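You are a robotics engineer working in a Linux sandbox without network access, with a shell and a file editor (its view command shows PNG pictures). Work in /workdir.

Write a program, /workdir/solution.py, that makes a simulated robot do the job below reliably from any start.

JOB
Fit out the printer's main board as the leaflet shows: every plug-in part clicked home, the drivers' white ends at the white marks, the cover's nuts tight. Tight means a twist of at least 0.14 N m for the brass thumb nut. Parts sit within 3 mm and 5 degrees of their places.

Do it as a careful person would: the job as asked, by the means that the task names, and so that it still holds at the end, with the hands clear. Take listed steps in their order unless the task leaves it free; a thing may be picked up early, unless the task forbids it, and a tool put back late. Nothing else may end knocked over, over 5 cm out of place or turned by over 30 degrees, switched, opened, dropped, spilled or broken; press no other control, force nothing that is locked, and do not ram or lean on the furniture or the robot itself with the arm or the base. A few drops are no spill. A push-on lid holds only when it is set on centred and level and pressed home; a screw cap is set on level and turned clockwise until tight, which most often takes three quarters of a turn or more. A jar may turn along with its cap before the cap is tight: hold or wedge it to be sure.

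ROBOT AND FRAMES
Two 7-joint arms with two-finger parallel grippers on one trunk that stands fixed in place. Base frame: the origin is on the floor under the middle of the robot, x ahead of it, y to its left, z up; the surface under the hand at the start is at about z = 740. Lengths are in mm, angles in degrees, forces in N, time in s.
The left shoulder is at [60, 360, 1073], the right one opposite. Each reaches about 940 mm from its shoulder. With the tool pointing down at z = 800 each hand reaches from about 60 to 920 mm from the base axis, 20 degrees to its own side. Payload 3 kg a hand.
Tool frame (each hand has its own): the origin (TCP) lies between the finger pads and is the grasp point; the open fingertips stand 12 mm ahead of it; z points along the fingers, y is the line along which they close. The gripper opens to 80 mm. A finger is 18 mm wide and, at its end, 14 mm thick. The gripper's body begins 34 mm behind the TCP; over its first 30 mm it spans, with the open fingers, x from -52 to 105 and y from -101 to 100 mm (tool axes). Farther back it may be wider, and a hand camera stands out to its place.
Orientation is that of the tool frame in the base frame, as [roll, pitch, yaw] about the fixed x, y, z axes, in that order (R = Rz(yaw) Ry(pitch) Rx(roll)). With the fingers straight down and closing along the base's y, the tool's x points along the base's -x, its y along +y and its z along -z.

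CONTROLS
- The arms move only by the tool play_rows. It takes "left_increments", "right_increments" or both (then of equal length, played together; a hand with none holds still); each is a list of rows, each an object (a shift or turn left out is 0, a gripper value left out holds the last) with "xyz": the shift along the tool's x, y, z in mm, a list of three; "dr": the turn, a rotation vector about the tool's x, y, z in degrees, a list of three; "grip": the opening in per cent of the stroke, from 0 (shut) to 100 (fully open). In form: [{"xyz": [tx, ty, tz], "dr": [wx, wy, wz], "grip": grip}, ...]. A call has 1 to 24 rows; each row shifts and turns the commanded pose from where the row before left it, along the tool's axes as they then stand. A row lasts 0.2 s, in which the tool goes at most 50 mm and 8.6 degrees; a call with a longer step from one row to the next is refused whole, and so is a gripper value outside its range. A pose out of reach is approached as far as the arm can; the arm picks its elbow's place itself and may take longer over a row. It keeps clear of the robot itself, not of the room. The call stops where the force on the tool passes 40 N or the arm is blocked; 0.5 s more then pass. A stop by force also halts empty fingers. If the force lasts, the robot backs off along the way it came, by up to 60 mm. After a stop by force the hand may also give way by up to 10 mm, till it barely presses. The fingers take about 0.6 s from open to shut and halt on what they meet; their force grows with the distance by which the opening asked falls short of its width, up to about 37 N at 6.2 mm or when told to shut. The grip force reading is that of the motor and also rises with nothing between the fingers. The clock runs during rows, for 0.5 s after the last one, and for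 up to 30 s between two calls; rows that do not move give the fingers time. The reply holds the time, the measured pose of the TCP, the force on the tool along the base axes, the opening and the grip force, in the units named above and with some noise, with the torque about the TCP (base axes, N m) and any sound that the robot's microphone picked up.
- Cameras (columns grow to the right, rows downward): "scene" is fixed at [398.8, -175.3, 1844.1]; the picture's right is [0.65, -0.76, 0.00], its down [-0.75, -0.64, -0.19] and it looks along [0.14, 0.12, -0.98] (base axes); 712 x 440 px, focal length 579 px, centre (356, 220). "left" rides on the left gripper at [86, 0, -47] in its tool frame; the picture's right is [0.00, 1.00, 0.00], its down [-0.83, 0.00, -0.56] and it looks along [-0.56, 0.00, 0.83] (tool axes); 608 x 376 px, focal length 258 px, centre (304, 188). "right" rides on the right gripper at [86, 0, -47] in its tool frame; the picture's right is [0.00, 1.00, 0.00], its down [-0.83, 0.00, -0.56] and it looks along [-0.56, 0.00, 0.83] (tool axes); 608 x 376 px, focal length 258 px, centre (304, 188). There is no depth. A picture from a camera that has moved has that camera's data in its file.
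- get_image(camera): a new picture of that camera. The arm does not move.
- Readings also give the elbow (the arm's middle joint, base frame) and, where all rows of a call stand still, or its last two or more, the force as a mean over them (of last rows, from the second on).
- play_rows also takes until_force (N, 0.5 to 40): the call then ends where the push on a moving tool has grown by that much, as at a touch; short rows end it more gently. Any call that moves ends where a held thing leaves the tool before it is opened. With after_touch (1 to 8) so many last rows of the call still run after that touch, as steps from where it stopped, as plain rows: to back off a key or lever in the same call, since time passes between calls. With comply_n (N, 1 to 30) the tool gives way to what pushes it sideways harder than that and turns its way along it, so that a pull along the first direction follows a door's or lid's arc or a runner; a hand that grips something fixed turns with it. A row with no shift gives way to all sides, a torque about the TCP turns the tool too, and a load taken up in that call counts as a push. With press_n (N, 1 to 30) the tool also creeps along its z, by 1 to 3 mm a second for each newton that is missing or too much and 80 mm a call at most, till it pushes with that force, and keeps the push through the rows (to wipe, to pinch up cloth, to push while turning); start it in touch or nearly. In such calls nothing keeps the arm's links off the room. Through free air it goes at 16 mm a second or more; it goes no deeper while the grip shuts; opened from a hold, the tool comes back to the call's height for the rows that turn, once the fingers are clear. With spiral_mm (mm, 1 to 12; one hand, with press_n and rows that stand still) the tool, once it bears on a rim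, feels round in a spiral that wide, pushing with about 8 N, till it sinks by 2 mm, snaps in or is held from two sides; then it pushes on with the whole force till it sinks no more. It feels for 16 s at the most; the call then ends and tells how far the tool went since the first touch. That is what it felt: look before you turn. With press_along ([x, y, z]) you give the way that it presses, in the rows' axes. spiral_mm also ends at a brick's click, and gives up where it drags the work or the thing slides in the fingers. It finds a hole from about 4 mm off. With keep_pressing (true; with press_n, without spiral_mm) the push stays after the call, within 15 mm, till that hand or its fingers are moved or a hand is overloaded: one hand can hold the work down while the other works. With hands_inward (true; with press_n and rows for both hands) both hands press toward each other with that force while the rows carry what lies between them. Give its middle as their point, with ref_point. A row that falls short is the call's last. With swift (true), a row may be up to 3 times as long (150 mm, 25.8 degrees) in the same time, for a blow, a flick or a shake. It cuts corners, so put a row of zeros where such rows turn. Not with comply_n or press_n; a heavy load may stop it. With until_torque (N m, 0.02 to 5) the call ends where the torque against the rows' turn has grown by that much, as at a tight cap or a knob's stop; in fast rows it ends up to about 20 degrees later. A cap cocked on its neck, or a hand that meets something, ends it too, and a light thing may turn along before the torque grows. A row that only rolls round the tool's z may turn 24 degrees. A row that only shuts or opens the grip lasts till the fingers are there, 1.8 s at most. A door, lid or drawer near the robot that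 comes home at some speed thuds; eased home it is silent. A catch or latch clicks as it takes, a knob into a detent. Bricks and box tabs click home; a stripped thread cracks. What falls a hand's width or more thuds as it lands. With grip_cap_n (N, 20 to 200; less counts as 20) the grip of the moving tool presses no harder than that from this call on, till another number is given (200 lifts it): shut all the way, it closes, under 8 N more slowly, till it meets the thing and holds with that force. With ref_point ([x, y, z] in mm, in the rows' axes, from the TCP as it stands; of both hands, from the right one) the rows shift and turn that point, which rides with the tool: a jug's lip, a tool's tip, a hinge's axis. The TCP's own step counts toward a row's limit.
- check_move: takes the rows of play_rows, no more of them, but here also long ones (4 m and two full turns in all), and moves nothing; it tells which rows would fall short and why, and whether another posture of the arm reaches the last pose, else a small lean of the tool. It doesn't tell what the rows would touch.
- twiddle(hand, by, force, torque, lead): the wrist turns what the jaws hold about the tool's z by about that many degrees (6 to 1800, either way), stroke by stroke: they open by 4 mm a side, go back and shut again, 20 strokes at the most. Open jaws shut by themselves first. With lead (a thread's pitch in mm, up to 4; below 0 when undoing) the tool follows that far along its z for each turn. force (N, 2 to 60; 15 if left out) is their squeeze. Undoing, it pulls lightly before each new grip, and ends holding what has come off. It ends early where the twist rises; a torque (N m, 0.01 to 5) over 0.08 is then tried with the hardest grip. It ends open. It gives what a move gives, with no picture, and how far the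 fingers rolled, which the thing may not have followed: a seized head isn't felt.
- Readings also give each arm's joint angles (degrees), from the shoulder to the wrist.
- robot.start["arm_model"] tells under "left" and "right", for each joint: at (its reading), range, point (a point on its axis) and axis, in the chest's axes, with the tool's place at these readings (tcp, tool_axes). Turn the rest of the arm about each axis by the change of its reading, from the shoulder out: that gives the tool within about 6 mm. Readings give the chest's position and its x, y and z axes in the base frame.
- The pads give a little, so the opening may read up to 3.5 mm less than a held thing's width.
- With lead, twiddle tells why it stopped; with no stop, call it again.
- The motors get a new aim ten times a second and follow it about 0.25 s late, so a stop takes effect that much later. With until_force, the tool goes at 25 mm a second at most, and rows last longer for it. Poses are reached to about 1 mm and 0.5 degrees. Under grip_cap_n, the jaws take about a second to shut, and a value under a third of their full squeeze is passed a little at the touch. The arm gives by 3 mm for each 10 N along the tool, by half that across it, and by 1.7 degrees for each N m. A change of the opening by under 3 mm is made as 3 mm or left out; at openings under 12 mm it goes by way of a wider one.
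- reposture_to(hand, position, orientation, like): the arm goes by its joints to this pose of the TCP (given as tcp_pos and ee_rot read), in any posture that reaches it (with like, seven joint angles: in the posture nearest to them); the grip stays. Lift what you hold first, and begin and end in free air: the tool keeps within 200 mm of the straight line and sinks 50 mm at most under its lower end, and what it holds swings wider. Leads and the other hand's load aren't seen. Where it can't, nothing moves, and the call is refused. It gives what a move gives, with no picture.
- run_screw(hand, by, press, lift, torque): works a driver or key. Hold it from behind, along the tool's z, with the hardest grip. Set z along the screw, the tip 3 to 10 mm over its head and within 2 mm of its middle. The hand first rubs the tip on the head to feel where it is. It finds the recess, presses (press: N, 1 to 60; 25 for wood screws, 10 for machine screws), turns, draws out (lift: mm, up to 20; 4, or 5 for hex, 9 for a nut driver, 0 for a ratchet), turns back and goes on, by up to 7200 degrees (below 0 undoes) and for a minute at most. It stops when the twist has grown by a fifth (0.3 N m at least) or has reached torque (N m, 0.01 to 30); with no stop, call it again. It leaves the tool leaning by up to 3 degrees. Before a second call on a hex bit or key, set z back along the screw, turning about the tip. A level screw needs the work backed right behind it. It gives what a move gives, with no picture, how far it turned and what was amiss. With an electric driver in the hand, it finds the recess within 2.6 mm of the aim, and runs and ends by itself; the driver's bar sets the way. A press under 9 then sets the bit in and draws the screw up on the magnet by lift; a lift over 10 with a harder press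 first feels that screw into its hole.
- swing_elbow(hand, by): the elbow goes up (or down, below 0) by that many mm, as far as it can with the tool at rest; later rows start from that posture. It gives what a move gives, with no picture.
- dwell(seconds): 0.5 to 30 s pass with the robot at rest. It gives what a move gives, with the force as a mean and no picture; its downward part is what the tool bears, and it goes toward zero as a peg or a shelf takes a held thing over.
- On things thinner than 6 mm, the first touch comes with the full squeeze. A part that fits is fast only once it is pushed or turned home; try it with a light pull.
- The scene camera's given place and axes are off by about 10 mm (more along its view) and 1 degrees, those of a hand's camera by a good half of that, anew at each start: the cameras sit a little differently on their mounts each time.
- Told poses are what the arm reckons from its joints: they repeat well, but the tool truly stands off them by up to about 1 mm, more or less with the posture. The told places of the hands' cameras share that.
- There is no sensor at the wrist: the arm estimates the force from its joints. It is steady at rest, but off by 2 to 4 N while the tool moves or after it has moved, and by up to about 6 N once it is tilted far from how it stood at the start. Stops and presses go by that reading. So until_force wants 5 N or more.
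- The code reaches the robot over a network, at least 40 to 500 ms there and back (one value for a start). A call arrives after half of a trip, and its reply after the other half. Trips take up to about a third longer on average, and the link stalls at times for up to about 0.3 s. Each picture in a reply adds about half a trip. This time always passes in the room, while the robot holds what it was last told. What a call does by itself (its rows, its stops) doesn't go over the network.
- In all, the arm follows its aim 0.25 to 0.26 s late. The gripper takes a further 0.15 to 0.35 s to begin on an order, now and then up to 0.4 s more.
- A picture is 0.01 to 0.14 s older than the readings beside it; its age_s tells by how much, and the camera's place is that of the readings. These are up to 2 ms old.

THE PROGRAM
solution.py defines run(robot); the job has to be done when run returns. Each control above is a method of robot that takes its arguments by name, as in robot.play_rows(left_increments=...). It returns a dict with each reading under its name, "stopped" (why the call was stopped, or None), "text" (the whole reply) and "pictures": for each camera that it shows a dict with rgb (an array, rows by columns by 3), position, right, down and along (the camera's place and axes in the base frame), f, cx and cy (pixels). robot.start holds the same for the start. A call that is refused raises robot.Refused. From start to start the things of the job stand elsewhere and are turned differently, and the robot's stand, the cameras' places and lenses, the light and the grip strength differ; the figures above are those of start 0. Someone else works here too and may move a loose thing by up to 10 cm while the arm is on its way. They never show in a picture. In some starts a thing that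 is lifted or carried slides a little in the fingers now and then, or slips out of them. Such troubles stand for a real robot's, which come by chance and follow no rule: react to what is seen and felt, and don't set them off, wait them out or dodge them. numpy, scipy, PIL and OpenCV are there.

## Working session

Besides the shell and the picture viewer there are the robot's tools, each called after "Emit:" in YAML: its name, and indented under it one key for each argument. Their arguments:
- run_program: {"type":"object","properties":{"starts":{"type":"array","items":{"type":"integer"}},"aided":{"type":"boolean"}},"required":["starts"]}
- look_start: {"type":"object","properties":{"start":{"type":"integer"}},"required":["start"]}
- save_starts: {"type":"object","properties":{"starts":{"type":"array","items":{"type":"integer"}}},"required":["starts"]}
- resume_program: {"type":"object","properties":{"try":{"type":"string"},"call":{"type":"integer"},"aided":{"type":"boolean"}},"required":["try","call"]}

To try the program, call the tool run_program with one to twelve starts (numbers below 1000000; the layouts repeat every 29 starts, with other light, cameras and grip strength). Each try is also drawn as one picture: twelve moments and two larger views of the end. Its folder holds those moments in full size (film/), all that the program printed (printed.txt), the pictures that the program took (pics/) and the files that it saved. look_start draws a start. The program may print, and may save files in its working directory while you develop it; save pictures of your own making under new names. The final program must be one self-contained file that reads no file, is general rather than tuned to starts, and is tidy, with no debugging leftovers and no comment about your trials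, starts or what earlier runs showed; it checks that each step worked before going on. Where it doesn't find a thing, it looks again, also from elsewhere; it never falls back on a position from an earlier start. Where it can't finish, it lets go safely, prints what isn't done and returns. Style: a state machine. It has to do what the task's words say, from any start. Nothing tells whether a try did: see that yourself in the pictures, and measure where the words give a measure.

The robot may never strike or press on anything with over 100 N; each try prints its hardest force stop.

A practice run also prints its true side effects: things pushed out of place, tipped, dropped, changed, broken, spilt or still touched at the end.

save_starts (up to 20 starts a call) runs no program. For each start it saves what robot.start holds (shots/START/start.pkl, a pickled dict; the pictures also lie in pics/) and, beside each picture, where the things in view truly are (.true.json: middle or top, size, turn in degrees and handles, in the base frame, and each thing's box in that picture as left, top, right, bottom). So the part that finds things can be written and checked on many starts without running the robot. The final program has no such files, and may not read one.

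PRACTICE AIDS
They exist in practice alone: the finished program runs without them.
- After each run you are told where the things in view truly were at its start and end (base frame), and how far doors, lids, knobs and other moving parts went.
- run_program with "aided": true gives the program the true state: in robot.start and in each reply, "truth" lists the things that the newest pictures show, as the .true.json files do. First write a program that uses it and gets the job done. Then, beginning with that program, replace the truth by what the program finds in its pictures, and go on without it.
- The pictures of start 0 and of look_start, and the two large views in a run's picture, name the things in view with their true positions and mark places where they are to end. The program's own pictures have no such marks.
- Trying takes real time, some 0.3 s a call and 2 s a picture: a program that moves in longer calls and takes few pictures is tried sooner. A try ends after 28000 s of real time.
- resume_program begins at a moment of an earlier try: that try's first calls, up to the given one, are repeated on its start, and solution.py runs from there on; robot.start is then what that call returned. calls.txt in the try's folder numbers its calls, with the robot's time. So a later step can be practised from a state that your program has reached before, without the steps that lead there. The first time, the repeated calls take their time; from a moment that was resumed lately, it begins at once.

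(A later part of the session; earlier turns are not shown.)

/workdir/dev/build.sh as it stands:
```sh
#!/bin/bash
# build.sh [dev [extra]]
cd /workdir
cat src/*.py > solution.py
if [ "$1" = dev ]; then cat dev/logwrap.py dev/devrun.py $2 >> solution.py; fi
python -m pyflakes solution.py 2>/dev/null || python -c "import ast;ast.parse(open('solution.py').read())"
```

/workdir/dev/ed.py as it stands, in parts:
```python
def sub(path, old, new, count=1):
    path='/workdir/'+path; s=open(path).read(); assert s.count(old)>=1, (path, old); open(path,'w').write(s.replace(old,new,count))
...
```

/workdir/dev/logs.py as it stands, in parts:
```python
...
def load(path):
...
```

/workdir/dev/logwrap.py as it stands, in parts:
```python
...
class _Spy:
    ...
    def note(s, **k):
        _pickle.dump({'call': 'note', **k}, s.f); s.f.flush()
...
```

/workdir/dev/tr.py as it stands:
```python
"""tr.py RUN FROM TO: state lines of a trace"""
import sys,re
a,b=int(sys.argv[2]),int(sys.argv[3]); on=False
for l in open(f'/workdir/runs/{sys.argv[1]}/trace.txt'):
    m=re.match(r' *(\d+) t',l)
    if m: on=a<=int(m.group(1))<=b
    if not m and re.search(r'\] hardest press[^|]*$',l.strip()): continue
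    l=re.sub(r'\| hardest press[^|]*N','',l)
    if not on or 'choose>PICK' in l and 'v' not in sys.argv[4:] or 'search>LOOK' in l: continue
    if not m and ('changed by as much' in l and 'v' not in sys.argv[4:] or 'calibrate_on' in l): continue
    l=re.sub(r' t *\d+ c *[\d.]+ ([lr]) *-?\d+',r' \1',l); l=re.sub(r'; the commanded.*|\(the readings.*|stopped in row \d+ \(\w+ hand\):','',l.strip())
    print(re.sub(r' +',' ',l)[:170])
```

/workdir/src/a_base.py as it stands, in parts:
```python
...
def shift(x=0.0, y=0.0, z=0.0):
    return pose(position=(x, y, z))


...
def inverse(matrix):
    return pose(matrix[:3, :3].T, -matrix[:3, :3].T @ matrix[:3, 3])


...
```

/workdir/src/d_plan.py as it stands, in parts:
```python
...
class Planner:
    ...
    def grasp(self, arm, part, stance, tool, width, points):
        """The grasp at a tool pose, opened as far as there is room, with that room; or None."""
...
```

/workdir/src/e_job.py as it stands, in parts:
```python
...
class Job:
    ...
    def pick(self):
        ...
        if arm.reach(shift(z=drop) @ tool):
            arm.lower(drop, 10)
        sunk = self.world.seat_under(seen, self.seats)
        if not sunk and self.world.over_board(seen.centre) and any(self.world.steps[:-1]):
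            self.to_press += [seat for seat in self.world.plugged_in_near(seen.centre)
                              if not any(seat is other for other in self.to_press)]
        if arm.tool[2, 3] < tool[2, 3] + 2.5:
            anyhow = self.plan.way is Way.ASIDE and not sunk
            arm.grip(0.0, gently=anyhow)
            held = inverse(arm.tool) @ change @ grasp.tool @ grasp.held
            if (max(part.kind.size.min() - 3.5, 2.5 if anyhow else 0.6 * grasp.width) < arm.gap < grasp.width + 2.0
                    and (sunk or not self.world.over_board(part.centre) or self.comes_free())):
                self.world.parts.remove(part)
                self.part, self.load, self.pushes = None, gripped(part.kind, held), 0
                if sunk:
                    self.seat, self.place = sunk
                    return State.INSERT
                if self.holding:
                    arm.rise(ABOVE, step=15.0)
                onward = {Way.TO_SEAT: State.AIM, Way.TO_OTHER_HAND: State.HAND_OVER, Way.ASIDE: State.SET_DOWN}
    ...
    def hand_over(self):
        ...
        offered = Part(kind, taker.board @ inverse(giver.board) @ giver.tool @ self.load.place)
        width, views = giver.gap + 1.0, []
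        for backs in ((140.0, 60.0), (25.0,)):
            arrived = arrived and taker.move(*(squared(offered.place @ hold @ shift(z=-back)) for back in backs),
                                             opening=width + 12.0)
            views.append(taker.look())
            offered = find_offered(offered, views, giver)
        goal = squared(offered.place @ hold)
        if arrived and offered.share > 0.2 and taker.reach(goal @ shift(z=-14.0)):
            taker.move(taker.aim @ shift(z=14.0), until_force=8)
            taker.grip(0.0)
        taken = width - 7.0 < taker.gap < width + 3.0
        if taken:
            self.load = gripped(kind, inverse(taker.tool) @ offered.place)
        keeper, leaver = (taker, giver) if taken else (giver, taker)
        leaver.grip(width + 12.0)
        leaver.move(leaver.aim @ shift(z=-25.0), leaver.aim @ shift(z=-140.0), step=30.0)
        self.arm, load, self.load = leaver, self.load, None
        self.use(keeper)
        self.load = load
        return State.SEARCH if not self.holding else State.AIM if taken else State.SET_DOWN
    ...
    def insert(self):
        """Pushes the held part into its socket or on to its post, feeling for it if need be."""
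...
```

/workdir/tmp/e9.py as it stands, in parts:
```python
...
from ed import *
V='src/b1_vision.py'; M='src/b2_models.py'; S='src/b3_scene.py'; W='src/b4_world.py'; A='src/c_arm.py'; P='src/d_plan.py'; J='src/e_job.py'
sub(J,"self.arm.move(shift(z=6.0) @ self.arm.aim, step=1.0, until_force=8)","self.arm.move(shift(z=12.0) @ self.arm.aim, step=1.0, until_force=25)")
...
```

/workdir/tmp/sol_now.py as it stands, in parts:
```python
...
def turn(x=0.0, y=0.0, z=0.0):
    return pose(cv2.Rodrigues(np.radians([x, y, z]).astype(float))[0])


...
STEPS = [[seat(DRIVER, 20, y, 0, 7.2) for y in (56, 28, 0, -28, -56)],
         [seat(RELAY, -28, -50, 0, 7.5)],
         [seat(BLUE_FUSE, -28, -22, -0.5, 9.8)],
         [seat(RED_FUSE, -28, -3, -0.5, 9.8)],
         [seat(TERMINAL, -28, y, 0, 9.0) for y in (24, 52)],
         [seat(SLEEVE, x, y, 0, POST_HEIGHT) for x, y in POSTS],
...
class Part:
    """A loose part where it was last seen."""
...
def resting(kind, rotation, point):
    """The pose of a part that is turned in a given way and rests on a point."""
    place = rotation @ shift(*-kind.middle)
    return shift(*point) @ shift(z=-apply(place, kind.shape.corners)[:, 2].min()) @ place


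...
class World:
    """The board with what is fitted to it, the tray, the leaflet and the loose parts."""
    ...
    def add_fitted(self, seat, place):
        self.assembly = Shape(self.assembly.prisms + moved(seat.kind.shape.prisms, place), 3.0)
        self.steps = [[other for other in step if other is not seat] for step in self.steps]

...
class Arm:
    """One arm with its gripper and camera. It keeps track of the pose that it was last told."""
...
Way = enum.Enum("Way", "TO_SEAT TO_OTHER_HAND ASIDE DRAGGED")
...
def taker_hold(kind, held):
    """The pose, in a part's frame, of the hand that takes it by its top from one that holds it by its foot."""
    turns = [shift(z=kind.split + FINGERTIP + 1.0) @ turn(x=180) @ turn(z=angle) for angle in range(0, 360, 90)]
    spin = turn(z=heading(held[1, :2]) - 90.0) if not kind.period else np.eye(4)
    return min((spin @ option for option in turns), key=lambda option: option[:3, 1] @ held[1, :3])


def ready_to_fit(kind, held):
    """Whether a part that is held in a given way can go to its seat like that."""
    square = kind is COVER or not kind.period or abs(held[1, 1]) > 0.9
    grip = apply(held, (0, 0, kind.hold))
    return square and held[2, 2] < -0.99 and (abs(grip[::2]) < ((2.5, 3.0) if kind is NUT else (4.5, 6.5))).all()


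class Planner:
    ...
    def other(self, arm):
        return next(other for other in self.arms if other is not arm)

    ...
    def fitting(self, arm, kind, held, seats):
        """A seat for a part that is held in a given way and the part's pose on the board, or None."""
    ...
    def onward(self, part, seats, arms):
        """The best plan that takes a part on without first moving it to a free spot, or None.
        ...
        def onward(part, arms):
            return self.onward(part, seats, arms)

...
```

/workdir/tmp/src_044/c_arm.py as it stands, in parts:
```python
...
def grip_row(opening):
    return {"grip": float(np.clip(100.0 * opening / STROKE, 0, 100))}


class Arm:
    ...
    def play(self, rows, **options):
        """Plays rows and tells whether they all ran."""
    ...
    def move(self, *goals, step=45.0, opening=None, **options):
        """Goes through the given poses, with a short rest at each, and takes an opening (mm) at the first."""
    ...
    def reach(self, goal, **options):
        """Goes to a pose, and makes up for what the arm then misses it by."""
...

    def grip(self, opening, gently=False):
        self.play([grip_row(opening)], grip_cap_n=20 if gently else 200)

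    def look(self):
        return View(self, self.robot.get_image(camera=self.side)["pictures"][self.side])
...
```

```bash
cd /workdir && cat dev/drops.py && grep -n "\.grip(" src/*.py && python - <<'EOF'
import sys; sys.path.insert(0,'dev')
from ed import sub
sub('src/c_arm.py','''    def grip(self, opening, gently=False):
        self.play([grip_row(opening)], grip_cap_n=20 if gently else 200)
''','''    def grip(self, opening, gently=False):
        """Opens or shuts the fingers and tells whether they got there. If a stop halts them, they are told again."""
        return any(self.play([grip_row(opening)], grip_cap_n=20 if gently else 200) for _ in range(2))
''')
sub('src/e_job.py','''            arm.grip(0.0, gently=anyhow)
            held = inverse(arm.tool) @ change @ grasp.tool @ grasp.held
            if (max(part.kind.size.min() - 3.5, 2.5 if anyhow else 0.6 * grasp.width) < arm.gap < grasp.width + 2.0
''','''            shut = arm.grip(0.0, gently=anyhow)
            held = inverse(arm.tool) @ change @ grasp.tool @ grasp.held
            least = max(part.kind.size.min() - 3.5, 2.5 if anyhow else 0.6 * grasp.width)
            if (shut and least < arm.gap < grasp.width + 2.0
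''')
sub('src/e_job.py','''        if arrived and offered.share > 0.2 and taker.reach(goal @ shift(z=-14.0)):
            taker.move(taker.aim @ shift(z=14.0), until_force=8)
            taker.grip(0.0)
        taken = width - 7.0 < taker.gap < width + 3.0
''','''        taken = False
        if arrived and offered.share > 0.2 and taker.reach(goal @ shift(z=-14.0)):
            taker.move(taker.aim @ shift(z=14.0), until_force=8)
            taken = taker.grip(0.0) and width - 7.0 < taker.gap < width + 3.0
''')
EOF
cat > tmp/q24.py <<'EOF'
import pickle,glob,collections
c=collections.Counter()
for p in sorted(glob.glob('/workdir/runs/0[34][0-9]_*/log.pkl')):
    f=open(p,'rb')
    while True:
        try: e=pickle.load(f)
        except Exception: break
        if e['call']=='play_rows' and 'grip_cap_n' in e['args']:
            r=e['reply']; t=r['text']; k=(e['tag'],(r['stopped'] or '')[:70],'reach' if 'out of reach' in t else '', 'leant' if 'leant on' in t else ''); c[k]+=1
            if any(k[1:]): print(p.split('/')[-2],e['n'],k)
for k,v in c.items(): print(v,k)
EOF
python tmp/q24.py
```

```text
# ======== development only: lets go of parts on the way, to practise the recovery ========
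_DROP = {'driver': .25, 'relay': .5, 'blue fuse': .5, 'red fuse': .5, 'terminal block': .4, 'sleeve': .3, 'cover': .6, 'nut': .3}
_SEED, _MOST, _TOTAL = 0, 2, 99
_run0 = run
def run(robot):
    rng = np.random.default_rng(_SEED + int(abs(robot.start['left_tcp_pos'][0]) * 1000 + abs(robot.start['right_tcp_pos'][1]) * 77))
    S = {'armed': False, 'count': {}, 'job': None}
    aim0, play0 = Job.aim, Arm.play
    def aim(self):
        k = self.load.kind.name; key = (k, len(self.seats)); S['job'] = self; S['key'] = key
        S['armed'] = rng.random() < _DROP.get(k, 0) and S['count'].get(key, 0) < _MOST and sum(S['count'].values()) < _TOTAL
        r = aim0(self); S['armed'] = False
        return r
    def play(self, rows, **options):
        if not (S['armed'] and len(rows) >= 4 and not options): return play0(self, rows, **options)
        S['armed'] = False; S['count'][S['key']] = S['count'].get(S['key'], 0) + 1; S['job'].tries = 0; S['job'].looks = []
        n = len(rows); k = int(rng.integers(max(0, n - 7), n)) if rng.random() < .7 else int(rng.integers(0, n))
        rows = [dict(r) for r in rows[:k + 2]]; rows[k].update(grip_row(self.gap + 8))
        play0(self, rows); play0(self, [{}]); play0(self, [grip_row(0)])
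        if self.gap < 2.5: self.reply = dict(self.reply, text=self.reply['text'] + '\nthe held thing left the tool', stopped='lost')
        self.aim = self.tool
        return False
    Job.aim, Arm.play = aim, play
    _run0(robot)
src/e_job.py:91:        self.arm.grip(self.arm.gap + RELEASE + 1.0)
src/e_job.py:256:            arm.grip(0.0, gently=anyhow)
src/e_job.py:269:            arm.grip(grasp.opening)
src/e_job.py:293:            taker.grip(0.0)
src/e_job.py:298:        leaver.grip(width + 12.0)
038_start38 289 ('pick', 'stopped in row 1 (left hand): the force on the tool passed its limit a', '', '')
040_start55 568 ('pick', 'stopped in row 1 (left hand): the force on the tool passed its limit a', '', '')
046_start160 510 ('pick', 'stopped in row 1 (left hand): the force on the tool passed its limit a', '', '')
1474 ('pick', '', '', '')
276 ('set_down', '', '', '')
407 ('hand_over', '', '', '')
825 ('check', '', '', '')
3 ('pick', 'stopped in row 1 (left hand): the force on the tool passed its limit a', '', '')
```

```bash
cd /workdir && export OMP_NUM_THREADS=1 OPENBLAS_NUM_THREADS=1 && for s in "038_start38 289" "040_start55 568"; do set -- $s; python dev/tr.py $1 $(($2-10)) $(($2+14)) | cut -c1-130; python dev/calls.py $1 $(($2-1)) $(($2+1)) | cut -c1-150; grep -m1 calibrate\> runs/$1/trace.txt | cut -c1-150; done
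```

```text
289 play_rows {} [745.3, 52.5, 753.0] the force on the tool passed its limit at 40 N 
282 l pick>HAND_OVER gap 18.9 held [ 3.2 0. 10.8] p-90.1 s1.00 f0.00
find_offered d [-0.1 0. -0.3] rot [-1.6 -0. 0. ] s0.85 f0.63
find_offered d [ 0.1 0.5 -0.1] rot [ 0.9 0.1 -0. ] s0.77 f0.83
290 r hand_over>AIM gap 17.8 held [-0.5 0. 26.3] p-0.0 s1.00 f0.00
288 l 7 [0. 0. 8.]  {'until_force': 10} t 645.6 [745.4, 52.4, 752.9] [-180.0, 0.2, 141.2] F [1.1, 1.4, 2.7] g 30.5  
289 l 1 [0 0 0] [0] {'grip_cap_n': 200} t 646.8 [745.3, 52.5, 753.0] [-180.0, 0.1, 141.2] F [-0.3, 0.8, 1.2] g 17.8  stopped in row 1 (left hand): the
290 l 4 [ -0.1   0.  -45. ]   t 648.5 [745.7, 52.6, 797.9] [-180.0, 0.1, 141.2] F [0.8, 0.4, -1.2] g 18.9  
-- hand_over
   0 t 120 c37.0 l  44 calibrate>CHOOSE 19 parts ['[630.2 -20.3 756. ] y0 t0', '[630.  -19.8 755.7] y0 t0']
568 play_rows {} [444.4, 96.6, 752.3] the force on the tool passed its limit at 40 N 
561 l pick>HAND_OVER gap 14.7 held [ 5.2 -0. 6.8] p-90.0 s1.00 f0.00
find_offered d [-0. 0.4 0.7] rot [-4.2 -0. -0. ] s0.93 f0.78
find_offered d [ 0.3 0.6 -0.1] rot [-0.1 0. 0. ] s0.91 f0.61
569 r hand_over>AIM gap 14.7 held [-0. 0. 27.8] p-0.1 s1.00 f0.00
567 l 7 [ 0.  -0.  15.5]  {'until_force': 10} t 1041.8 [444.7, 96.5, 752.2] [180.0, 0.0, 44.1] F [3.0, 1.3, 0.9] g 26.7  
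568 l 1 [0 0 0] [0] {'grip_cap_n': 200} t 1042.9 [444.4, 96.6, 752.3] [180.0, 0.0, 44.1] F [2.2, 0.0, 0.9] g 14.7  stopped in row 1 (left hand): the f
569 l 4 [  0.   0. -45.]   t 1044.3 [444.6, 96.7, 796.8] [180.0, 0.0, 44.1] F [2.8, 1.6, 0.1] g 14.7  
-- hand_over
   0 t 103 c27.9 l  45 calibrate>CHOOSE 19 parts ['[629.9 -19.7 755.6] y0 t0', '[630.8 -19.6 756.3] y-0 t0']
```

```bash
cd /workdir && mkdir -p tmp/src_047 && cp src/*.py tmp/src_047/ && dev/build.sh dev dev/drops.py
```

```text
(no output)
```

Emit:
run_program:
  starts: [200,201,202,204,207,208,212,219]
  aided: true

```text
start 200: the program ran to its end; ended at 3179 s after 1105 calls; force stops 0; side effects: none; picture: runs/047_start200/film.png
truly, at the start (base frame, mm): spacer sleeve middle [594.0, 133.0, 760.0], turned 163.0 degrees; spacer sleeve middle [842.0, 298.0, 760.0], turned 21.0 degrees; spacer sleeve middle [801.0, -72.0, 760.0], turned -161.0 degrees; spacer sleeve middle [727.0, 346.0, 760.0], turned -5.0 degrees; fan cover middle [617.0, -269.0, 752.0], turned 136.0 degrees; motor driver middle [559.0, 310.0, 751.0], turned 48.0 degrees; motor driver middle [450.0, 237.0, 751.0], turned 18.0 degrees; motor driver middle [537.0, 88.0, 751.0], turned -66.0 degrees; motor driver middle [454.0, 119.0, 751.0], turned -88.0 degrees; motor driver middle [498.0, 3.0, 751.0], turned -159.0 degrees; terminal block middle [453.0, -32.0, 751.0], turned -107.0 degrees; terminal block middle [357.0, -141.0, 751.0], turned 104.0 degrees; red fuse middle [509.0, 251.0, 743.0], turned -165.0 degrees; blue fuse middle [454.0, 173.0, 743.0], turned -88.0 degrees; yellow relay middle [760.0, 5.0, 753.0], turned -23.0 degrees; brass thumb nut middle [670.0, 414.0, 748.0], turned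 -139.0 degrees
truly, at the end (base frame, mm): spacer sleeve middle [580.0, -95.0, 776.0], turned 86.0 degrees; spacer sleeve middle [580.0, 56.0, 776.0], turned 128.0 degrees; spacer sleeve middle [680.0, -95.0, 776.0], turned 161.0 degrees; spacer sleeve middle [680.0, 55.0, 776.0], turned 31.0 degrees; fan cover middle [629.0, -20.0, 808.0], turned 90.0 degrees; motor driver middle [650.0, -48.0, 767.0], turned -90.0 degrees; motor driver middle [650.0, -20.0, 767.0], turned -90.0 degrees; motor driver middle [650.0, -76.0, 767.0], turned -90.0 degrees; terminal block middle [602.0, 4.0, 768.0], turned -90.0 degrees; terminal block middle [602.0, 32.0, 768.0], turned -90.0 degrees; red fuse middle [602.0, -23.0, 765.0], turned -90.0 degrees; blue fuse middle [602.0, -42.0, 765.0], turned 90.0 degrees; yellow relay middle [602.0, -70.0, 769.0], turned -89.0 degrees; brass thumb nut middle [680.0, -95.0, 808.0], turned 35.0 degrees; brass thumb nut middle [680.0, 55.0, 808.0], turned -73.0 degrees; brass thumb nut middle [580.0, 55.0, 808.0], turned 51.0 degrees
real 3714 cpu 210 calls 1105

start 201: the program ran to its end; ended at 2898 s after 1107 calls; force stops 0; side effects: none; picture: runs/047_start201/film.png
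truly, at the start (base frame, mm): spacer sleeve middle [479.0, 96.0, 760.0], turned 179.0 degrees; spacer sleeve middle [423.0, -50.0, 760.0], turned 0.0 degrees; spacer sleeve middle [552.0, 70.0, 760.0], turned 70.0 degrees; spacer sleeve middle [522.0, 150.0, 760.0], turned 111.0 degrees; fan cover middle [632.0, -433.0, 752.0], turned -172.0 degrees; motor driver middle [434.0, 62.0, 751.0], turned -166.0 degrees; motor driver middle [488.0, -41.0, 751.0], turned -67.0 degrees; motor driver middle [640.0, -25.0, 751.0], turned -83.0 degrees; motor driver middle [426.0, -100.0, 751.0], turned 168.0 degrees; motor driver middle [588.0, -17.0, 751.0], turned 160.0 degrees; terminal block middle [512.0, -202.0, 751.0], turned 3.0 degrees; terminal block middle [454.0, -385.0, 751.0], turned -174.0 degrees; red fuse middle [714.0, 183.0, 743.0], turned 179.0 degrees; blue fuse middle [824.0, 72.0, 743.0], turned 126.0 degrees; yellow relay middle [726.0, -289.0, 753.0], turned 165.0 degrees; brass thumb nut middle [627.0, 108.0, 748.0], turned 108.0 degrees
truly, at the end (base frame, mm): spacer sleeve middle [580.0, -95.0, 776.0], turned -114.0 degrees; spacer sleeve middle [580.0, -245.0, 776.0], turned 110.0 degrees; spacer sleeve middle [680.0, -245.0, 776.0], turned -37.0 degrees; spacer sleeve middle [680.0, -95.0, 776.0], turned -49.0 degrees; fan cover middle [631.0, -170.0, 808.0], turned -90.0 degrees; motor driver middle [650.0, -114.0, 767.0], turned -90.0 degrees; motor driver middle [650.0, -226.0, 767.0], turned -90.0 degrees; motor driver middle [650.0, -198.0, 767.0], turned -90.0 degrees; motor driver middle [650.0, -170.0, 767.0], turned -90.0 degrees; motor driver middle [650.0, -142.0, 767.0], turned -90.0 degrees; terminal block middle [602.0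, -118.0, 768.0], turned -90.0 degrees; terminal block middle [602.0, -146.0, 768.0], turned -91.0 degrees; red fuse middle [602.0, -173.0, 765.0], turned -90.0 degrees; blue fuse middle [602.0, -192.0, 765.0], turned 90.0 degrees; yellow relay middle [602.0, -220.0, 769.0], turned -90.0 degrees; brass thumb nut middle [580.0, -95.0, 808.0], turned -118.0 degrees
real 3452 cpu 315 calls 1107

start 202: the program ran to its end; ended at 3138 s after 1254 calls; force stops 2, the hardest at 40 N; side effects: none; picture: runs/047_start202/film.png
truly, at the start (base frame, mm): spacer sleeve middle [503.0, 7.0, 760.0], turned 45.0 degrees; spacer sleeve middle [589.0, -72.0, 746.0], turned 90.0 degrees; spacer sleeve middle [803.0, 219.0, 766.0], turned 137.0 degrees; spacer sleeve middle [556.0, -111.0, 760.0], turned -2.0 degrees; fan cover middle [737.0, -342.0, 752.0], turned 43.0 degrees; motor driver middle [613.0, 317.0, 751.0], turned -151.0 degrees; motor driver middle [446.0, 79.0, 751.0], turned -48.0 degrees; motor driver middle [438.0, 21.0, 751.0], turned -105.0 degrees; motor driver middle [535.0, 41.0, 751.0], turned -88.0 degrees; motor driver middle [560.0, -31.0, 751.0], turned 71.0 degrees; terminal block middle [781.0, -128.0, 751.0], turned 143.0 degrees; terminal block middle [583.0, -468.0, 751.0], turned 86.0 degrees; red fuse middle [512.0, -133.0, 743.0], turned -78.0 degrees; blue fuse middle [749.0, 279.0, 743.0], turned -50.0 degrees; yellow relay middle [564.0, -181.0, 753.0], turned 118.0 degrees; brass thumb nut middle [660.0, 179.0, 748.0], turned -1.0 degrees
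truly, at the end (base frame, mm): spacer sleeve middle [730.0, -195.0, 776.0], turned 5.0 degrees; spacer sleeve middle [630.0, -45.0, 776.0], turned 114.0 degrees; spacer sleeve middle [730.0, -45.0, 776.0], turned -19.0 degrees; spacer sleeve middle [630.0, -195.0, 776.0], turned -140.0 degrees; fan cover middle [680.0, -120.0, 808.0], turned 90.0 degrees; motor driver middle [700.0, -148.0, 767.0], turned -91.0 degrees; motor driver middle [700.0, -64.0, 767.0], turned -90.0 degrees; motor driver middle [700.0, -92.0, 767.0], turned -90.0 degrees; motor driver middle [700.0, -176.0, 767.0], turned -90.0 degrees; terminal block middle [652.0, -68.0, 768.0], turned 90.0 degrees; terminal block middle [652.0, -96.0, 768.0], turned -90.0 degrees; yellow relay middle [652.0, -170.0, 769.0], turned 90.0 degrees; brass thumb nut middle [730.0, -45.0, 808.0], turned 25.0 degrees; brass thumb nut middle [630.0, -195.0, 808.0], turned 173.0 degrees; brass thumb nut middle [630.0, -45.0, 808.0], turned -89.0 degrees; brass thumb nut middle [730.0, -195.0, 808.0], turned -178.0 degrees
real 3656 cpu 204 calls 1254

start 204: the program ran to its end; ended at 2891 s after 1068 calls; force stops 0; side effects: none; picture: runs/047_start204/film.png
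truly, at the start (base frame, mm): spacer sleeve middle [846.0, 213.0, 760.0], turned -10.0 degrees; spacer sleeve middle [470.0, 134.0, 760.0], turned 122.0 degrees; spacer sleeve middle [514.0, -206.0, 760.0], turned 47.0 degrees; spacer sleeve middle [763.0, -120.0, 760.0], turned 80.0 degrees; fan cover middle [710.0, -409.0, 752.0], turned 172.0 degrees; motor driver middle [455.0, 246.0, 751.0], turned -16.0 degrees; motor driver middle [390.0, 95.0, 751.0], turned 91.0 degrees; motor driver middle [566.0, 94.0, 751.0], turned 151.0 degrees; motor driver middle [460.0, -53.0, 751.0], turned 140.0 degrees; motor driver middle [411.0, -117.0, 751.0], turned 153.0 degrees; terminal block middle [604.0, -230.0, 751.0], turned 45.0 degrees; terminal block middle [526.0, -167.0, 751.0], turned 178.0 degrees; red fuse middle [552.0, 292.0, 743.0], turned -111.0 degrees; blue fuse middle [587.0, 168.0, 743.0], turned -38.0 degrees; yellow relay middle [520.0, -408.0, 753.0], turned 171.0 degrees; brass thumb nut middle [528.0, 204.0, 748.0], turned 73.0 degrees
truly, at the end (base frame, mm): spacer sleeve middle [680.0, -45.0, 776.0], turned 41.0 degrees; spacer sleeve middle [680.0, -195.0, 776.0], turned -105.0 degrees; spacer sleeve middle [580.0, -195.0, 776.0], turned -172.0 degrees; spacer sleeve middle [580.0, -45.0, 776.0], turned 31.0 degrees; fan cover middle [629.0, -120.0, 808.0], turned -90.0 degrees; motor driver middle [650.0, -148.0, 767.0], turned -90.0 degrees; motor driver middle [650.0, -176.0, 767.0], turned -90.0 degrees; motor driver middle [650.0, -120.0, 767.0], turned -90.0 degrees; terminal block middle [602.0, -68.0, 768.0], turned 90.0 degrees; terminal block middle [602.0, -96.0, 768.0], turned 90.0 degrees; red fuse middle [602.0, -123.0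, 765.0], turned -90.0 degrees; blue fuse middle [602.0, -142.0, 765.0], turned 90.0 degrees; yellow relay middle [602.0, -170.0, 769.0], turned -90.0 degrees; brass thumb nut middle [580.0, -45.0, 808.0], turned 154.0 degrees; brass thumb nut middle [680.0, -45.0, 808.0], turned 139.0 degrees; brass thumb nut middle [580.0, -195.0, 808.0], turned 103.0 degrees
real 3361 cpu 209 calls 1068

start 207: the program ran to its end; ended at 2144 s after 865 calls; force stops 0; side effects: none; picture: runs/047_start207/film.png
truly, at the start (base frame, mm): spacer sleeve middle [539.0, 184.0, 760.0], turned 14.0 degrees; spacer sleeve middle [469.0, 363.0, 760.0], turned -173.0 degrees; spacer sleeve middle [604.0, 358.0, 760.0], turned 26.0 degrees; spacer sleeve middle [783.0, 409.0, 760.0], turned 5.0 degrees; fan cover middle [700.0, -298.0, 752.0], turned -102.0 degrees; motor driver middle [616.0, 259.0, 751.0], turned -118.0 degrees; motor driver middle [523.0, 321.0, 751.0], turned -84.0 degrees; motor driver middle [510.0, 267.0, 751.0], turned 110.0 degrees; motor driver middle [537.0, 120.0, 751.0], turned 117.0 degrees; motor driver middle [570.0, 233.0, 751.0], turned -95.0 degrees; terminal block middle [581.0, 14.0, 751.0], turned 155.0 degrees; red fuse middle [786.0, -2.0, 743.0], turned -13.0 degrees; blue fuse middle [886.0, 341.0, 743.0], turned -128.0 degrees; yellow relay middle [772.0, -110.0, 753.0], turned -34.0 degrees; brass thumb nut middle [689.0, 353.0, 748.0], turned 172.0 degrees; brass thumb nut middle [492.0, 172.0, 748.0], turned -129.0 degrees
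truly, at the end (base frame, mm): spacer sleeve middle [539.0, 184.0, 760.0], turned 14.0 degrees; spacer sleeve middle [469.0, 363.0, 760.0], turned -173.0 degrees; spacer sleeve middle [604.0, 358.0, 760.0], turned 26.0 degrees; spacer sleeve middle [783.0, 409.0, 760.0], turned 5.0 degrees; fan cover middle [700.0, -298.0, 752.0], turned -102.0 degrees; motor driver middle [700.0, 30.0, 767.0], turned -90.0 degrees; motor driver middle [700.0, 58.0, 767.0], turned -90.0 degrees; motor driver middle [700.0, -26.0, 767.0], turned -90.0 degrees; motor driver middle [700.0, 2.0, 767.0], turned -90.0 degrees; motor driver middle [700.0, 86.0, 767.0], turned -90.0 degrees; terminal block middle [581.0, 14.0, 751.0], turned 155.0 degrees; terminal block middle [428.0, -266.0, 751.0], turned 32.0 degrees; red fuse middle [481.0, -19.0, 749.0], turned 90.0 degrees; blue fuse middle [652.0, 8.0, 765.0], turned 90.0 degrees; yellow relay middle [652.0, -20.0, 769.0], turned 90.0 degrees; brass thumb nut middle [689.0, 353.0, 748.0], turned 172.0 degrees
Not done: 1 x red fuse
Not done: 2 x terminal block
Not done: 4 x sleeve
Not done: 1 x cover
Not done: 4 x nut
real 2894 cpu 750 calls 865

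start 208: the program ran to its end; ended at 3280 s after 1449 calls; force stops 1, the hardest at 40 N; side effects: cb nut3 on the floor; picture: runs/047_start208/film.png
truly, at the start (base frame, mm): spacer sleeve middle [677.0, 191.0, 760.0], turned -141.0 degrees; spacer sleeve middle [863.0, 263.0, 760.0], turned -160.0 degrees; spacer sleeve middle [749.0, 352.0, 760.0], turned 41.0 degrees; spacer sleeve middle [543.0, -70.0, 760.0], turned -99.0 degrees; fan cover middle [626.0, -342.0, 752.0], turned -135.0 degrees; motor driver middle [459.0, 292.0, 751.0], turned 8.0 degrees; motor driver middle [420.0, 109.0, 751.0], turned -139.0 degrees; motor driver middle [493.0, 152.0, 751.0], turned -94.0 degrees; motor driver middle [469.0, 28.0, 751.0], turned -75.0 degrees; motor driver middle [538.0, 116.0, 751.0], turned 25.0 degrees; terminal block middle [784.0, -70.0, 751.0], turned -141.0 degrees; terminal block middle [847.0, -130.0, 751.0], turned 150.0 degrees; red fuse middle [781.0, 46.0, 743.0], turned -114.0 degrees; blue fuse middle [641.0, 312.0, 743.0], turned -128.0 degrees; yellow relay middle [572.0, -109.0, 753.0], turned 65.0 degrees; brass thumb nut middle [795.0, 320.0, 748.0], turned -2.0 degrees
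truly, at the end (base frame, mm): spacer sleeve middle [630.0, 5.0, 776.0], turned 15.0 degrees; spacer sleeve middle [630.0, -145.0, 776.0], turned 20.0 degrees; spacer sleeve middle [730.0, 5.0, 776.0], turned 104.0 degrees; spacer sleeve middle [730.0, -144.0, 776.0], turned -134.0 degrees; fan cover middle [681.0, -70.0, 808.0], turned -90.0 degrees; motor driver middle [700.0, -70.0, 767.0], turned -90.0 degrees; motor driver middle [700.0, -14.0, 767.0], turned -90.0 degrees; motor driver middle [700.0, -42.0, 767.0], turned -90.0 degrees; motor driver middle [700.0, -126.0, 767.0], turned -90.0 degrees; terminal block middle [652.0, -18.0, 768.0], turned -90.0 degrees; terminal block middle [652.0, -46.0, 768.0], turned -90.0 degrees; red fuse middle [652.0, -73.0, 765.0], turned 90.0 degrees; blue fuse middle [652.0, -92.0, 765.0], turned -91.0 degrees; yellow relay middle [652.0, -120.0, 769.0], turned 90.0 degrees; brass thumb nut middle [730.0, -145.0, 808.0], turned 25.0 degrees; brass thumb nut middle [630.0, 5.0, 808.0], turned 76.0 degrees
Not done: 1 x nut
real 3725 cpu 358 calls 1449

start 212: the program ran to its end; ended at 3034 s after 1249 calls; force stops 0; side effects: none; picture: runs/047_start212/film.png
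truly, at the start (base frame, mm): spacer sleeve middle [821.0, 227.0, 760.0], turned -58.0 degrees; spacer sleeve middle [838.0, 263.0, 760.0], turned 176.0 degrees; spacer sleeve middle [744.0, 358.0, 760.0], turned -155.0 degrees; spacer sleeve middle [485.0, 26.0, 760.0], turned 5.0 degrees; fan cover middle [650.0, -317.0, 752.0], turned -38.0 degrees; motor driver middle [422.0, 276.0, 751.0], turned -29.0 degrees; motor driver middle [614.0, 249.0, 751.0], turned -111.0 degrees; motor driver middle [502.0, 257.0, 751.0], turned -98.0 degrees; motor driver middle [510.0, 177.0, 751.0], turned 88.0 degrees; motor driver middle [526.0, 16.0, 751.0], turned 84.0 degrees; terminal block middle [677.0, -175.0, 751.0], turned -57.0 degrees; terminal block middle [749.0, -112.0, 751.0], turned -115.0 degrees; red fuse middle [750.0, 49.0, 743.0], turned -39.0 degrees; blue fuse middle [536.0, 212.0, 743.0], turned 22.0 degrees; yellow relay middle [559.0, -144.0, 753.0], turned -96.0 degrees; brass thumb nut middle [592.0, 317.0, 748.0], turned -56.0 degrees
truly, at the end (base frame, mm): spacer sleeve middle [580.0, -95.0, 776.0], turned 178.0 degrees; spacer sleeve middle [680.0, -95.0, 776.0], turned 144.0 degrees; spacer sleeve middle [580.0, 55.0, 776.0], turned 17.0 degrees; spacer sleeve middle [680.0, 55.0, 776.0], turned 46.0 degrees; fan cover middle [630.0, -20.0, 808.0], turned -90.0 degrees; motor driver middle [650.0, -20.0, 767.0], turned -90.0 degrees; motor driver middle [650.0, -76.0, 767.0], turned -90.0 degrees; motor driver middle [650.0, -48.0, 767.0], turned -90.0 degrees; terminal block middle [602.0, 32.0, 768.0], turned -90.0 degrees; terminal block middle [602.0, 4.0, 768.0], turned -90.0 degrees; red fuse middle [602.0, -23.0, 765.0], turned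 -90.0 degrees; blue fuse middle [602.0, -42.0, 765.0], turned -90.0 degrees; yellow relay middle [602.0, -70.0, 769.0], turned -90.0 degrees; brass thumb nut middle [580.0, 55.0, 808.0], turned -126.0 degrees; brass thumb nut middle [680.0, -95.0, 808.0], turned -162.0 degrees; brass thumb nut middle [680.0, 55.0, 808.0], turned 130.0 degrees
real 3457 cpu 249 calls 1249

start 219: the program ran to its end; ended at 3315 s after 1172 calls; force stops 0; side effects: none; picture: runs/047_start219/film.png
truly, at the start (base frame, mm): spacer sleeve middle [537.0, 0.0, 760.0], turned -37.0 degrees; spacer sleeve middle [695.0, -21.0, 760.0], turned 31.0 degrees; spacer sleeve middle [612.0, -27.0, 760.0], turned 146.0 degrees; spacer sleeve middle [807.0, -105.0, 760.0], turned 49.0 degrees; fan cover middle [706.0, -547.0, 752.0], turned -108.0 degrees; motor driver middle [482.0, 108.0, 751.0], turned 69.0 degrees; motor driver middle [505.0, 55.0, 751.0], turned -145.0 degrees; motor driver middle [612.0, 32.0, 751.0], turned -82.0 degrees; motor driver middle [501.0, -34.0, 751.0], turned 170.0 degrees; motor driver middle [548.0, -101.0, 751.0], turned -45.0 degrees; terminal block middle [511.0, -252.0, 751.0], turned -3.0 degrees; terminal block middle [446.0, -455.0, 751.0], turned -138.0 degrees; red fuse middle [580.0, 161.0, 743.0], turned 42.0 degrees; blue fuse middle [855.0, -277.0, 743.0], turned 48.0 degrees; yellow relay middle [692.0, -399.0, 753.0], turned -83.0 degrees; brass thumb nut middle [610.0, 109.0, 748.0], turned -83.0 degrees
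truly, at the end (base frame, mm): spacer sleeve middle [730.0, -94.0, 776.0], turned -49.0 degrees; spacer sleeve middle [630.0, -244.0, 776.0], turned 100.0 degrees; spacer sleeve middle [731.0, -245.0, 776.0], turned 43.0 degrees; spacer sleeve middle [630.0, -95.0, 776.0], turned -125.0 degrees; fan cover middle [681.0, -170.0, 808.0], turned -90.0 degrees; motor driver middle [700.0, -142.0, 767.0], turned -90.0 degrees; motor driver middle [700.0, -198.0, 767.0], turned -90.0 degrees; motor driver middle [700.0, -170.0, 767.0], turned -90.0 degrees; motor driver middle [700.0, -114.0, 767.0], turned -90.0 degrees; motor driver middle [700.0, -226.0, 767.0], turned -90.0 degrees; terminal block middle [652.0, -146.0, 768.0], turned 90.0 degrees; terminal block middle [652.0, -118.0, 768.0], turned -91.0 degrees; red fuse middle [652.0, -173.0, 765.0], turned -90.0 degrees; blue fuse middle [652.0, -192.0, 765.0], turned -90.0 degrees; yellow relay middle [652.0, -220.0, 769.0], turned -90.0 degrees; brass thumb nut middle [630.0, -95.0, 808.0], turned 26.0 degrees
real 3875 cpu 248 calls 1172
```

```bash
cd /workdir && export OMP_NUM_THREADS=1 OPENBLAS_NUM_THREADS=1 && grep -n "red fuse" runs/047_start207/trace.txt | head -1; awk '/red fuse/{f=1} f' runs/047_start207/trace.txt | grep -v "find_offered" | sed 's/  */ /g' | cut -c1-135 | head -120
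```

```text
199: 559 t1060 c 2.0 r  -0 choose>LOOK red fuse [790.  -2. 741.] ASIDE o8 p-14 c11
 559 t1060 c 2.0 r -0 choose>LOOK red fuse [790. -2. 741.] ASIDE o8 p-14 c11
 562 t1115 c 1.6 r 10 look>CHOOSE red fuse [775.4 -0.2 741.5] y-14 t90 s0.69 f0.77
 566 t1115 c 1.3 r 10 choose>PICK red fuse [788. -3. 742.] ASIDE o12 p-14 c9
 566 t1128 c 0.2 r 23 pick>SET_DOWN gap 18.6 held [ 1.6 13.4 13.5] p-129.0 s1.00 f0.00
 572 t1138 c 0.2 r 27 set_down>CHOOSE 
 576 t1138 c 0.0 r 27 choose>LOOK red fuse [480. -18. 741.] TO_OTHER_HAND o12 p-0 c2
 576 t1144 c 1.8 r 17 look>CHOOSE red fuse [470.6 -15.5 741.5] y-11 t90 s0.74 f0.89
 580 t1144 c 0.0 r 17 choose>PICK red fuse [484. -18. 741.] TO_OTHER_HAND o12 p-0 c2
 580 t1159 c 0.2 r 7 pick>HAND_OVER gap 17.9 held [ 3. -0. 10.9] p-90.1 s1.00 f0.00
 588 t1177 c 0.4 l 12 hand_over>AIM gap 18.1 held [-0.2 -0. 25.9] p0.1 s1.00 f0.00
 603 t1196 c 0.1 l -12 aim>SEARCH gap 0.0 held [-0.2 -0. 25.9] p0.1 s1.00 f0.00 seat [-28. -3.] board [0. 0. 0.]
 606 t1196 c 0.0 l -12 search>LOOK 
 find_fitted d [ 0. -0.1 1. ] s-0.43 f0.43
 find_fitted d [-0.1 -0.1 -0.3] s-0.44 f0.42
 find_fitted d [-0.1 0. -0.5] s-0.45 f0.32
 find_fitted d [-0.1 0.2 -0.1] s-0.52 f0.33
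 find_fitted d [ 0.1 -0.1 -0.4] s-0.44 f0.28
 606 t1202 c 1.5 l -23 look>CHOOSE 
 610 t1202 c 0.0 l -23 choose>SURVEY red fuse [484. -18. 741.] TO_OTHER_HAND o12 p-0 c2
 610 t1233 c 4.7 r 16 survey>CHOOSE 13 parts ['[680.6 30.4 756.3] y0 t0', '[679.8 30.1 755.4] y0 t0']
 629 t1222 c 0.4 l -1 choose>LOOK red fuse [538. 28. 752.] ASIDE o12 p-0 c5
 632 t1249 c 2.3 l 16 look>CHOOSE red fuse [551.8 27.8 749.4] y-179 t90 s0.68 f0.78
 636 t1249 c 0.6 l 16 choose>PICK red fuse [538. 27. 749.] ASIDE o12 p-0 c5
 636 t1265 c 0.2 l 7 pick>SET_DOWN gap 4.8 held [1.1 0. 5.3] p90.1 s1.00 f0.00
 644 t1303 c46.9 l 8 set_down>CHOOSE 
 648 t1243 c 0.2 r -2 choose>LOOK red fuse [466. -20. 749.] ASIDE o12 p-0 c2
 651 t1316 c 1.6 r 18 look>CHOOSE red fuse [479.1 -19.2 748.5] y177 t90 s0.70 f0.87
 655 t1316 c 0.2 r 18 choose>PICK red fuse [466. -19. 749.] ASIDE o12 p-0 c2
 655 t1335 c 0.2 r 37 pick>SET_DOWN gap 5.0 held [9.9 0. 5.7] p-89.8 s1.00 f0.00
 664 t1373 c33.8 r 38 set_down>CHOOSE 
 668 t1373 c 0.1 r 38 choose>LOOK red fuse [476. -20. 749.] ASIDE o12 p-0 c2
 668 t1384 c 1.1 r 5 look>CHOOSE red fuse [491.2 -18.6 748.5] y180 t90 s0.78 f0.78
 673 t1384 c 0.2 r 5 choose>PICK red fuse [478. -19. 749.] ASIDE o12 p-0 c2
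 673 t1402 c 0.2 r 34 pick>SET_DOWN gap 4.8 held [10.1 0. 5. ] p-90.1 s1.00 f0.00
 681 t1441 c41.5 r 34 set_down>CHOOSE 
 685 t1441 c 0.1 r 34 choose>LOOK red fuse [476. -20. 749.] ASIDE o12 p-0 c2
 685 t1448 c 1.5 r 28 look>CHOOSE red fuse [490.6 -19.5 748.5] y179 t90 s0.74 f0.78
 689 t1448 c 0.1 r 28 choose>PICK red fuse [477. -19. 749.] ASIDE o12 p-0 c2
 689 t1461 c 0.2 r 34 pick>SET_DOWN gap 4.8 held [9.8 0. 5.4] p-89.9 s1.00 f0.00
 695 t1500 c41.6 r 34 set_down>CHOOSE 
 699 t1500 c 0.2 r 34 choose>LOOK red fuse [476. -20. 749.] ASIDE o12 p-0 c2
 699 t1510 c 1.3 r 10 look>CHOOSE red fuse [490. -19.9 748.5] y180 t90 s0.81 f0.77
 704 t1510 c 0.1 r 10 choose>PICK red fuse [477. -20. 749.] ASIDE o12 p-0 c2
 704 t1527 c 0.2 r 36 pick>SET_DOWN gap 4.8 held [ 9.6 -0. 5.7] p-89.9 s1.00 f0.00
 711 t1565 c45.0 r 36 set_down>CHOOSE 
 715 t1565 c 0.1 r 36 choose>LOOK red fuse [476. -20. 749.] ASIDE o12 p-0 c2
 715 t1573 c 1.1 r 23 look>CHOOSE red fuse [489.4 -19.3 748.5] y179 t90 s0.81 f0.76
 719 t1573 c 0.1 r 23 choose>PICK red fuse [476. -19. 749.] ASIDE o12 p-0 c2
 719 t1588 c 0.2 r 35 pick>SET_DOWN gap 5.0 held [ 9.3 -0. 6.2] p-89.9 s1.00 f0.00
 726 t1627 c49.8 r 36 set_down>CHOOSE 
 730 t1627 c 0.2 r 36 choose>LOOK red fuse [476. -20. 749.] ASIDE o12 p-0 c2
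 730 t1639 c 1.3 r -2 look>CHOOSE red fuse [488.9 -19. 748.6] y-179 t90 s0.66 f0.84
 735 t1639 c 0.1 r -2 choose>PICK red fuse [476. -19. 749.] ASIDE o12 p-0 c2
 735 t1652 c 0.2 r 6 pick>SET_DOWN gap 4.8 held [-9.3 0. 5.7] p89.8 s1.00 f0.00
 742 t1690 c46.4 r 6 set_down>CHOOSE 
 746 t1690 c 0.2 r 6 choose>LOOK red fuse [476. -20. 749.] ASIDE o12 p-0 c2
 746 t1699 c 1.9 r 34 look>CHOOSE red fuse [489.2 -19.7 748.6] y179 t90 s0.74 f0.81
 750 t1699 c 0.1 r 34 choose>PICK red fuse [476. -19. 749.] ASIDE o12 p-0 c2
 750 t1715 c 0.2 r 34 pick>SET_DOWN gap 4.8 held [10.2 0. 5.5] p-89.6 s1.00 f0.00
 758 t1753 c50.7 r 34 set_down>CHOOSE 
 762 t1753 c 0.2 r 34 choose>LOOK red fuse [477. -20. 749.] ASIDE o12 p-0 c2
 762 t1763 c 1.5 r 15 look>CHOOSE red fuse [490.3 -19.2 748.6] y179 t90 s0.67 f0.87
 767 t1763 c 0.1 r 15 choose>PICK red fuse [477. -19. 749.] ASIDE o12 p-0 c2
 767 t1780 c 0.2 r 34 pick>SET_DOWN gap 4.8 held [9.2 0. 5.6] p-90.0 s1.00 f0.00
 775 t1818 c43.9 r 34 set_down>CHOOSE 
 779 t1818 c 0.1 r 34 choose>LOOK red fuse [476. -20. 749.] ASIDE o12 p-0 c2
 779 t1829 c 1.5 r 2 look>CHOOSE red fuse [489.2 -19.5 748.6] y-180 t90 s0.78 f0.85
 784 t1829 c 0.1 r 2 choose>PICK red fuse [476. -19. 749.] ASIDE o12 p-0 c2
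 784 t1841 c 0.1 r 5 pick>SET_DOWN gap 4.8 held [-9.3 0. 5.5] p89.6 s1.00 f0.00
 790 t1879 c37.3 r 5 set_down>CHOOSE 
 794 t1879 c 0.2 r 5 choose>LOOK red fuse [476. -20. 749.] ASIDE o12 p-0 c2
 794 t1887 c 0.9 r 27 look>CHOOSE red fuse [488.8 -19.5 748.5] y179 t90 s0.75 f0.74
 798 t1887 c 0.1 r 27 choose>PICK red fuse [475. -19. 749.] ASIDE o12 p-0 c2
 798 t1902 c 0.2 r 33 pick>SET_DOWN gap 4.8 held [9.4 0. 5.7] p-89.8 s1.00 f0.00
 806 t1940 c40.1 r 34 set_down>CHOOSE 
 810 t1940 c 0.1 r 34 choose>LOOK red fuse [476. -20. 749.] ASIDE o12 p-0 c2
 810 t1950 c 1.9 r 10 look>CHOOSE red fuse [489.5 -19.3 748.6] y-180 t90 s0.74 f0.70
 815 t1950 c 0.1 r 10 choose>PICK red fuse [476. -19. 749.] ASIDE o12 p-0 c2
 815 t1964 c 0.1 r 7 pick>SET_DOWN gap 4.8 held [-9.3 -0. 6. ] p89.7 s1.00 f0.00
 823 t2002 c33.7 r 7 set_down>CHOOSE 
 827 t2002 c 0.1 r 7 choose>LOOK red fuse [476. -20. 749.] ASIDE o12 p-0 c2
 827 t2009 c 1.0 r 22 look>CHOOSE red fuse [489.3 -19.4 748.5] y179 t90 s0.79 f0.77
 831 t2009 c 0.1 r 22 choose>PICK red fuse [476. -19. 749.] ASIDE o12 p-0 c2
 831 t2023 c 0.1 r 34 pick>SET_DOWN gap 4.8 held [9.5 0. 6. ] p-89.9 s1.00 f0.00
 837 t2062 c32.0 r 34 set_down>CHOOSE 
 841 t2062 c 0.2 r 34 choose>LOOK red fuse [476. -20. 749.] ASIDE o12 p-0 c2
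 841 t2074 c 1.5 r -4 look>CHOOSE red fuse [490. -19.7 748.6] y-179 t90 s0.65 f0.86
 846 t2074 c 0.1 r -4 choose>PICK red fuse [477. -20. 749.] ASIDE o12 p-0 c2
 846 t2088 c 0.2 r 4 pick>SET_DOWN gap 4.8 held [-10.8 0. 6.1] p89.8 s1.00 f0.00
 854 t2127 c33.0 r 4 set_down>CHOOSE 
 858 t2127 c 0.2 r 4 choose>LOOK red fuse [477. -20. 749.] ASIDE o12 p-0 c2
 858 t2135 c 1.5 r 32 look>CHOOSE red fuse [490.8 -19.7 748.6] y179 t90 s0.73 f0.76
 862 t2135 c 0.0 r 32 choose>FINISH red fuse [477. -20. 749.] ASIDE o12 p-0 c2
 862 t2144 c 0.1 r -0 finish>END 
```

```bash
cd /workdir && export OMP_NUM_THREADS=1 OPENBLAS_NUM_THREADS=1 && cat src/*.py > tmp/sol_now.py && cat > tmp/q25.py <<'EOF'
"""which stances in the open have an onward plan, for each seat as the last of its step"""
import sys,pickle,numpy as np,types,time
sys.path.insert(0,'/workdir/tmp'); import sol_now as S
run=sys.argv[1]; f=open(f'/workdir/runs/{run}/log.pkl','rb'); st=pickle.load(f)['reply']
while True:
    e=pickle.load(f)
    if e['call']=='note' and e['state']=='choose': note=e; break
robot=types.SimpleNamespace(start=st); rd=dict(st); arms=[S.Arm(robot,s,rd) for s in('left','right')]
for a,m,b in zip(arms,note['mounts'],note['boards']): a.mount,a.board,a.aim=m,b,a.tool
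print('board',note['board'][:3,3].round())
rests={'up':S.UPRIGHT,'inv':S.INVERTED,'side':S.ON_SIDE,'side2':S.turn(y=-90),'end':S.ON_END,'end2':S.ON_OTHER_END}
for k,step in enumerate(S.STEPS):
    if step[0].kind is S.COVER: continue
    for seat in step:
        w=S.World.__new__(S.World); w.board=note['board']; w.leaflet,w.tray=note['furniture']; w.assembly=S.BOARD; w.steps=S.STEPS
        for o in [o for s in S.STEPS[:k+1] for o in s if o is not seat]: w.add_fitted(o,o.place)
        pl=S.Planner(w,arms); out=[]
        for name,rest in rests.items():
            if name=='side2' or name=='end2' and seat.kind is not S.DRIVER or name=='end' and not seat.kind.period: continue
            res=''
            for yaw in (0,90,200):
                part=S.Part(seat.kind,S.resting(seat.kind,S.turn(z=yaw)@rest,(470,-20,w.table))); w.parts=[part]
                plan=pl.onward(part,[seat],arms)
                if not plan: res+='-'; continue
                if plan.way is S.Way.TO_SEAT: res+='S'; continue
                held=S.inverse(S.taker_hold(seat.kind,plan.grasp.held)); w.parts=[]
                res+='H' if S.ready_to_fit(seat.kind,held) and pl.fitting(pl.other(plan.grasp.arm),seat.kind,held,[seat]) else 'h'
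            out.append(name+':'+res)
        print(seat.kind.name,seat.place[:2,3],' '.join(out))
EOF
python tmp/q25.py 047_start207 & python tmp/q25.py 047_start201 > tmp/o.txt; wait; cat tmp/o.txt
```

```text
board [681.  30. 756.]
driver [20. 56.] up:S-S inv:HHH side:HhH end:hhh end2:hhh
driver [20. 28.] up:S-S inv:HHH side:HhH end:hhh end2:hhh
driver [20.  0.] up:S-S inv:HHH side:HhH end:hhh end2:hhh
driver [ 20. -28.] up:S-S inv:HHH side:HhH end:hhh end2:hhh
driver [ 20. -56.] up:S-S inv:HHH side:HhH end:hhh end2:hhh
relay [-28. -50.] up:SSS inv:HHH side:HHH end:hhh
blue fuse [-28. -22.] up:SSS inv:HHH side:HHH end:---
red fuse [-28.  -3.] up:SSS inv:HHH side:HHH end:---
terminal block [-28.  24.] up:SSS inv:HHH side:HHH end:hhh
terminal block [-28.  52.] up:SSS inv:HHH side:HHH end:hhh
sleeve [50. 75.] up:SSS inv:HHH side:HHH
sleeve [-50. -75.] up:SSS inv:HHH side:HHH
sleeve [ 50. -75.] up:SSS inv:HHH side:HHH
sleeve [-50.  75.] up:SSS inv:HHH side:HHH
nut [50. 75.] up:SSS inv:hhh side:hhh
nut [-50. -75.] up:SSS inv:hhh side:hhh
nut [ 50. -75.] up:SSS inv:hhh side:hhh
nut [-50.  75.] up:SSS inv:hhh side:hhh
board [ 630. -170.  756.]
driver [20. 56.] up:S-S inv:HHH side:HhH end:hhh end2:hhh
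driver [20. 28.] up:S-S inv:HHH side:HhH end:hhh end2:hhh
driver [20.  0.] up:S-S inv:HHH side:HhH end:hhh end2:hhh
driver [ 20. -28.] up:S-S inv:HHH side:HhH end:hhh end2:hhh
driver [ 20. -56.] up:SSS inv:HHH side:HhH end:hhh end2:hhh
relay [-28. -50.] up:SSS inv:HHH side:HhH end:hhh
blue fuse [-28. -22.] up:SSS inv:HHH side:HHH end:---
red fuse [-28.  -3.] up:SSS inv:HHH side:HHH end:---
terminal block [-28.  24.] up:SSS inv:HHH side:HHH end:hhh
terminal block [-28.  52.] up:SSS inv:HHH side:HHH end:hhh
sleeve [50. 75.] up:SSS inv:HHH side:HHH
sleeve [-50. -75.] up:SSS inv:HHH side:HHH
sleeve [ 50. -75.] up:SSS inv:HHH side:HHH
sleeve [-50.  75.] up:SSS inv:HHH side:HHH
nut [50. 75.] up:SSS inv:hhh side:hhh
nut [-50. -75.] up:SSS inv:hhh side:hhh
nut [ 50. -75.] up:SSS inv:hhh side:hhh
nut [-50.  75.] up:SSS inv:hhh side:hhh
```

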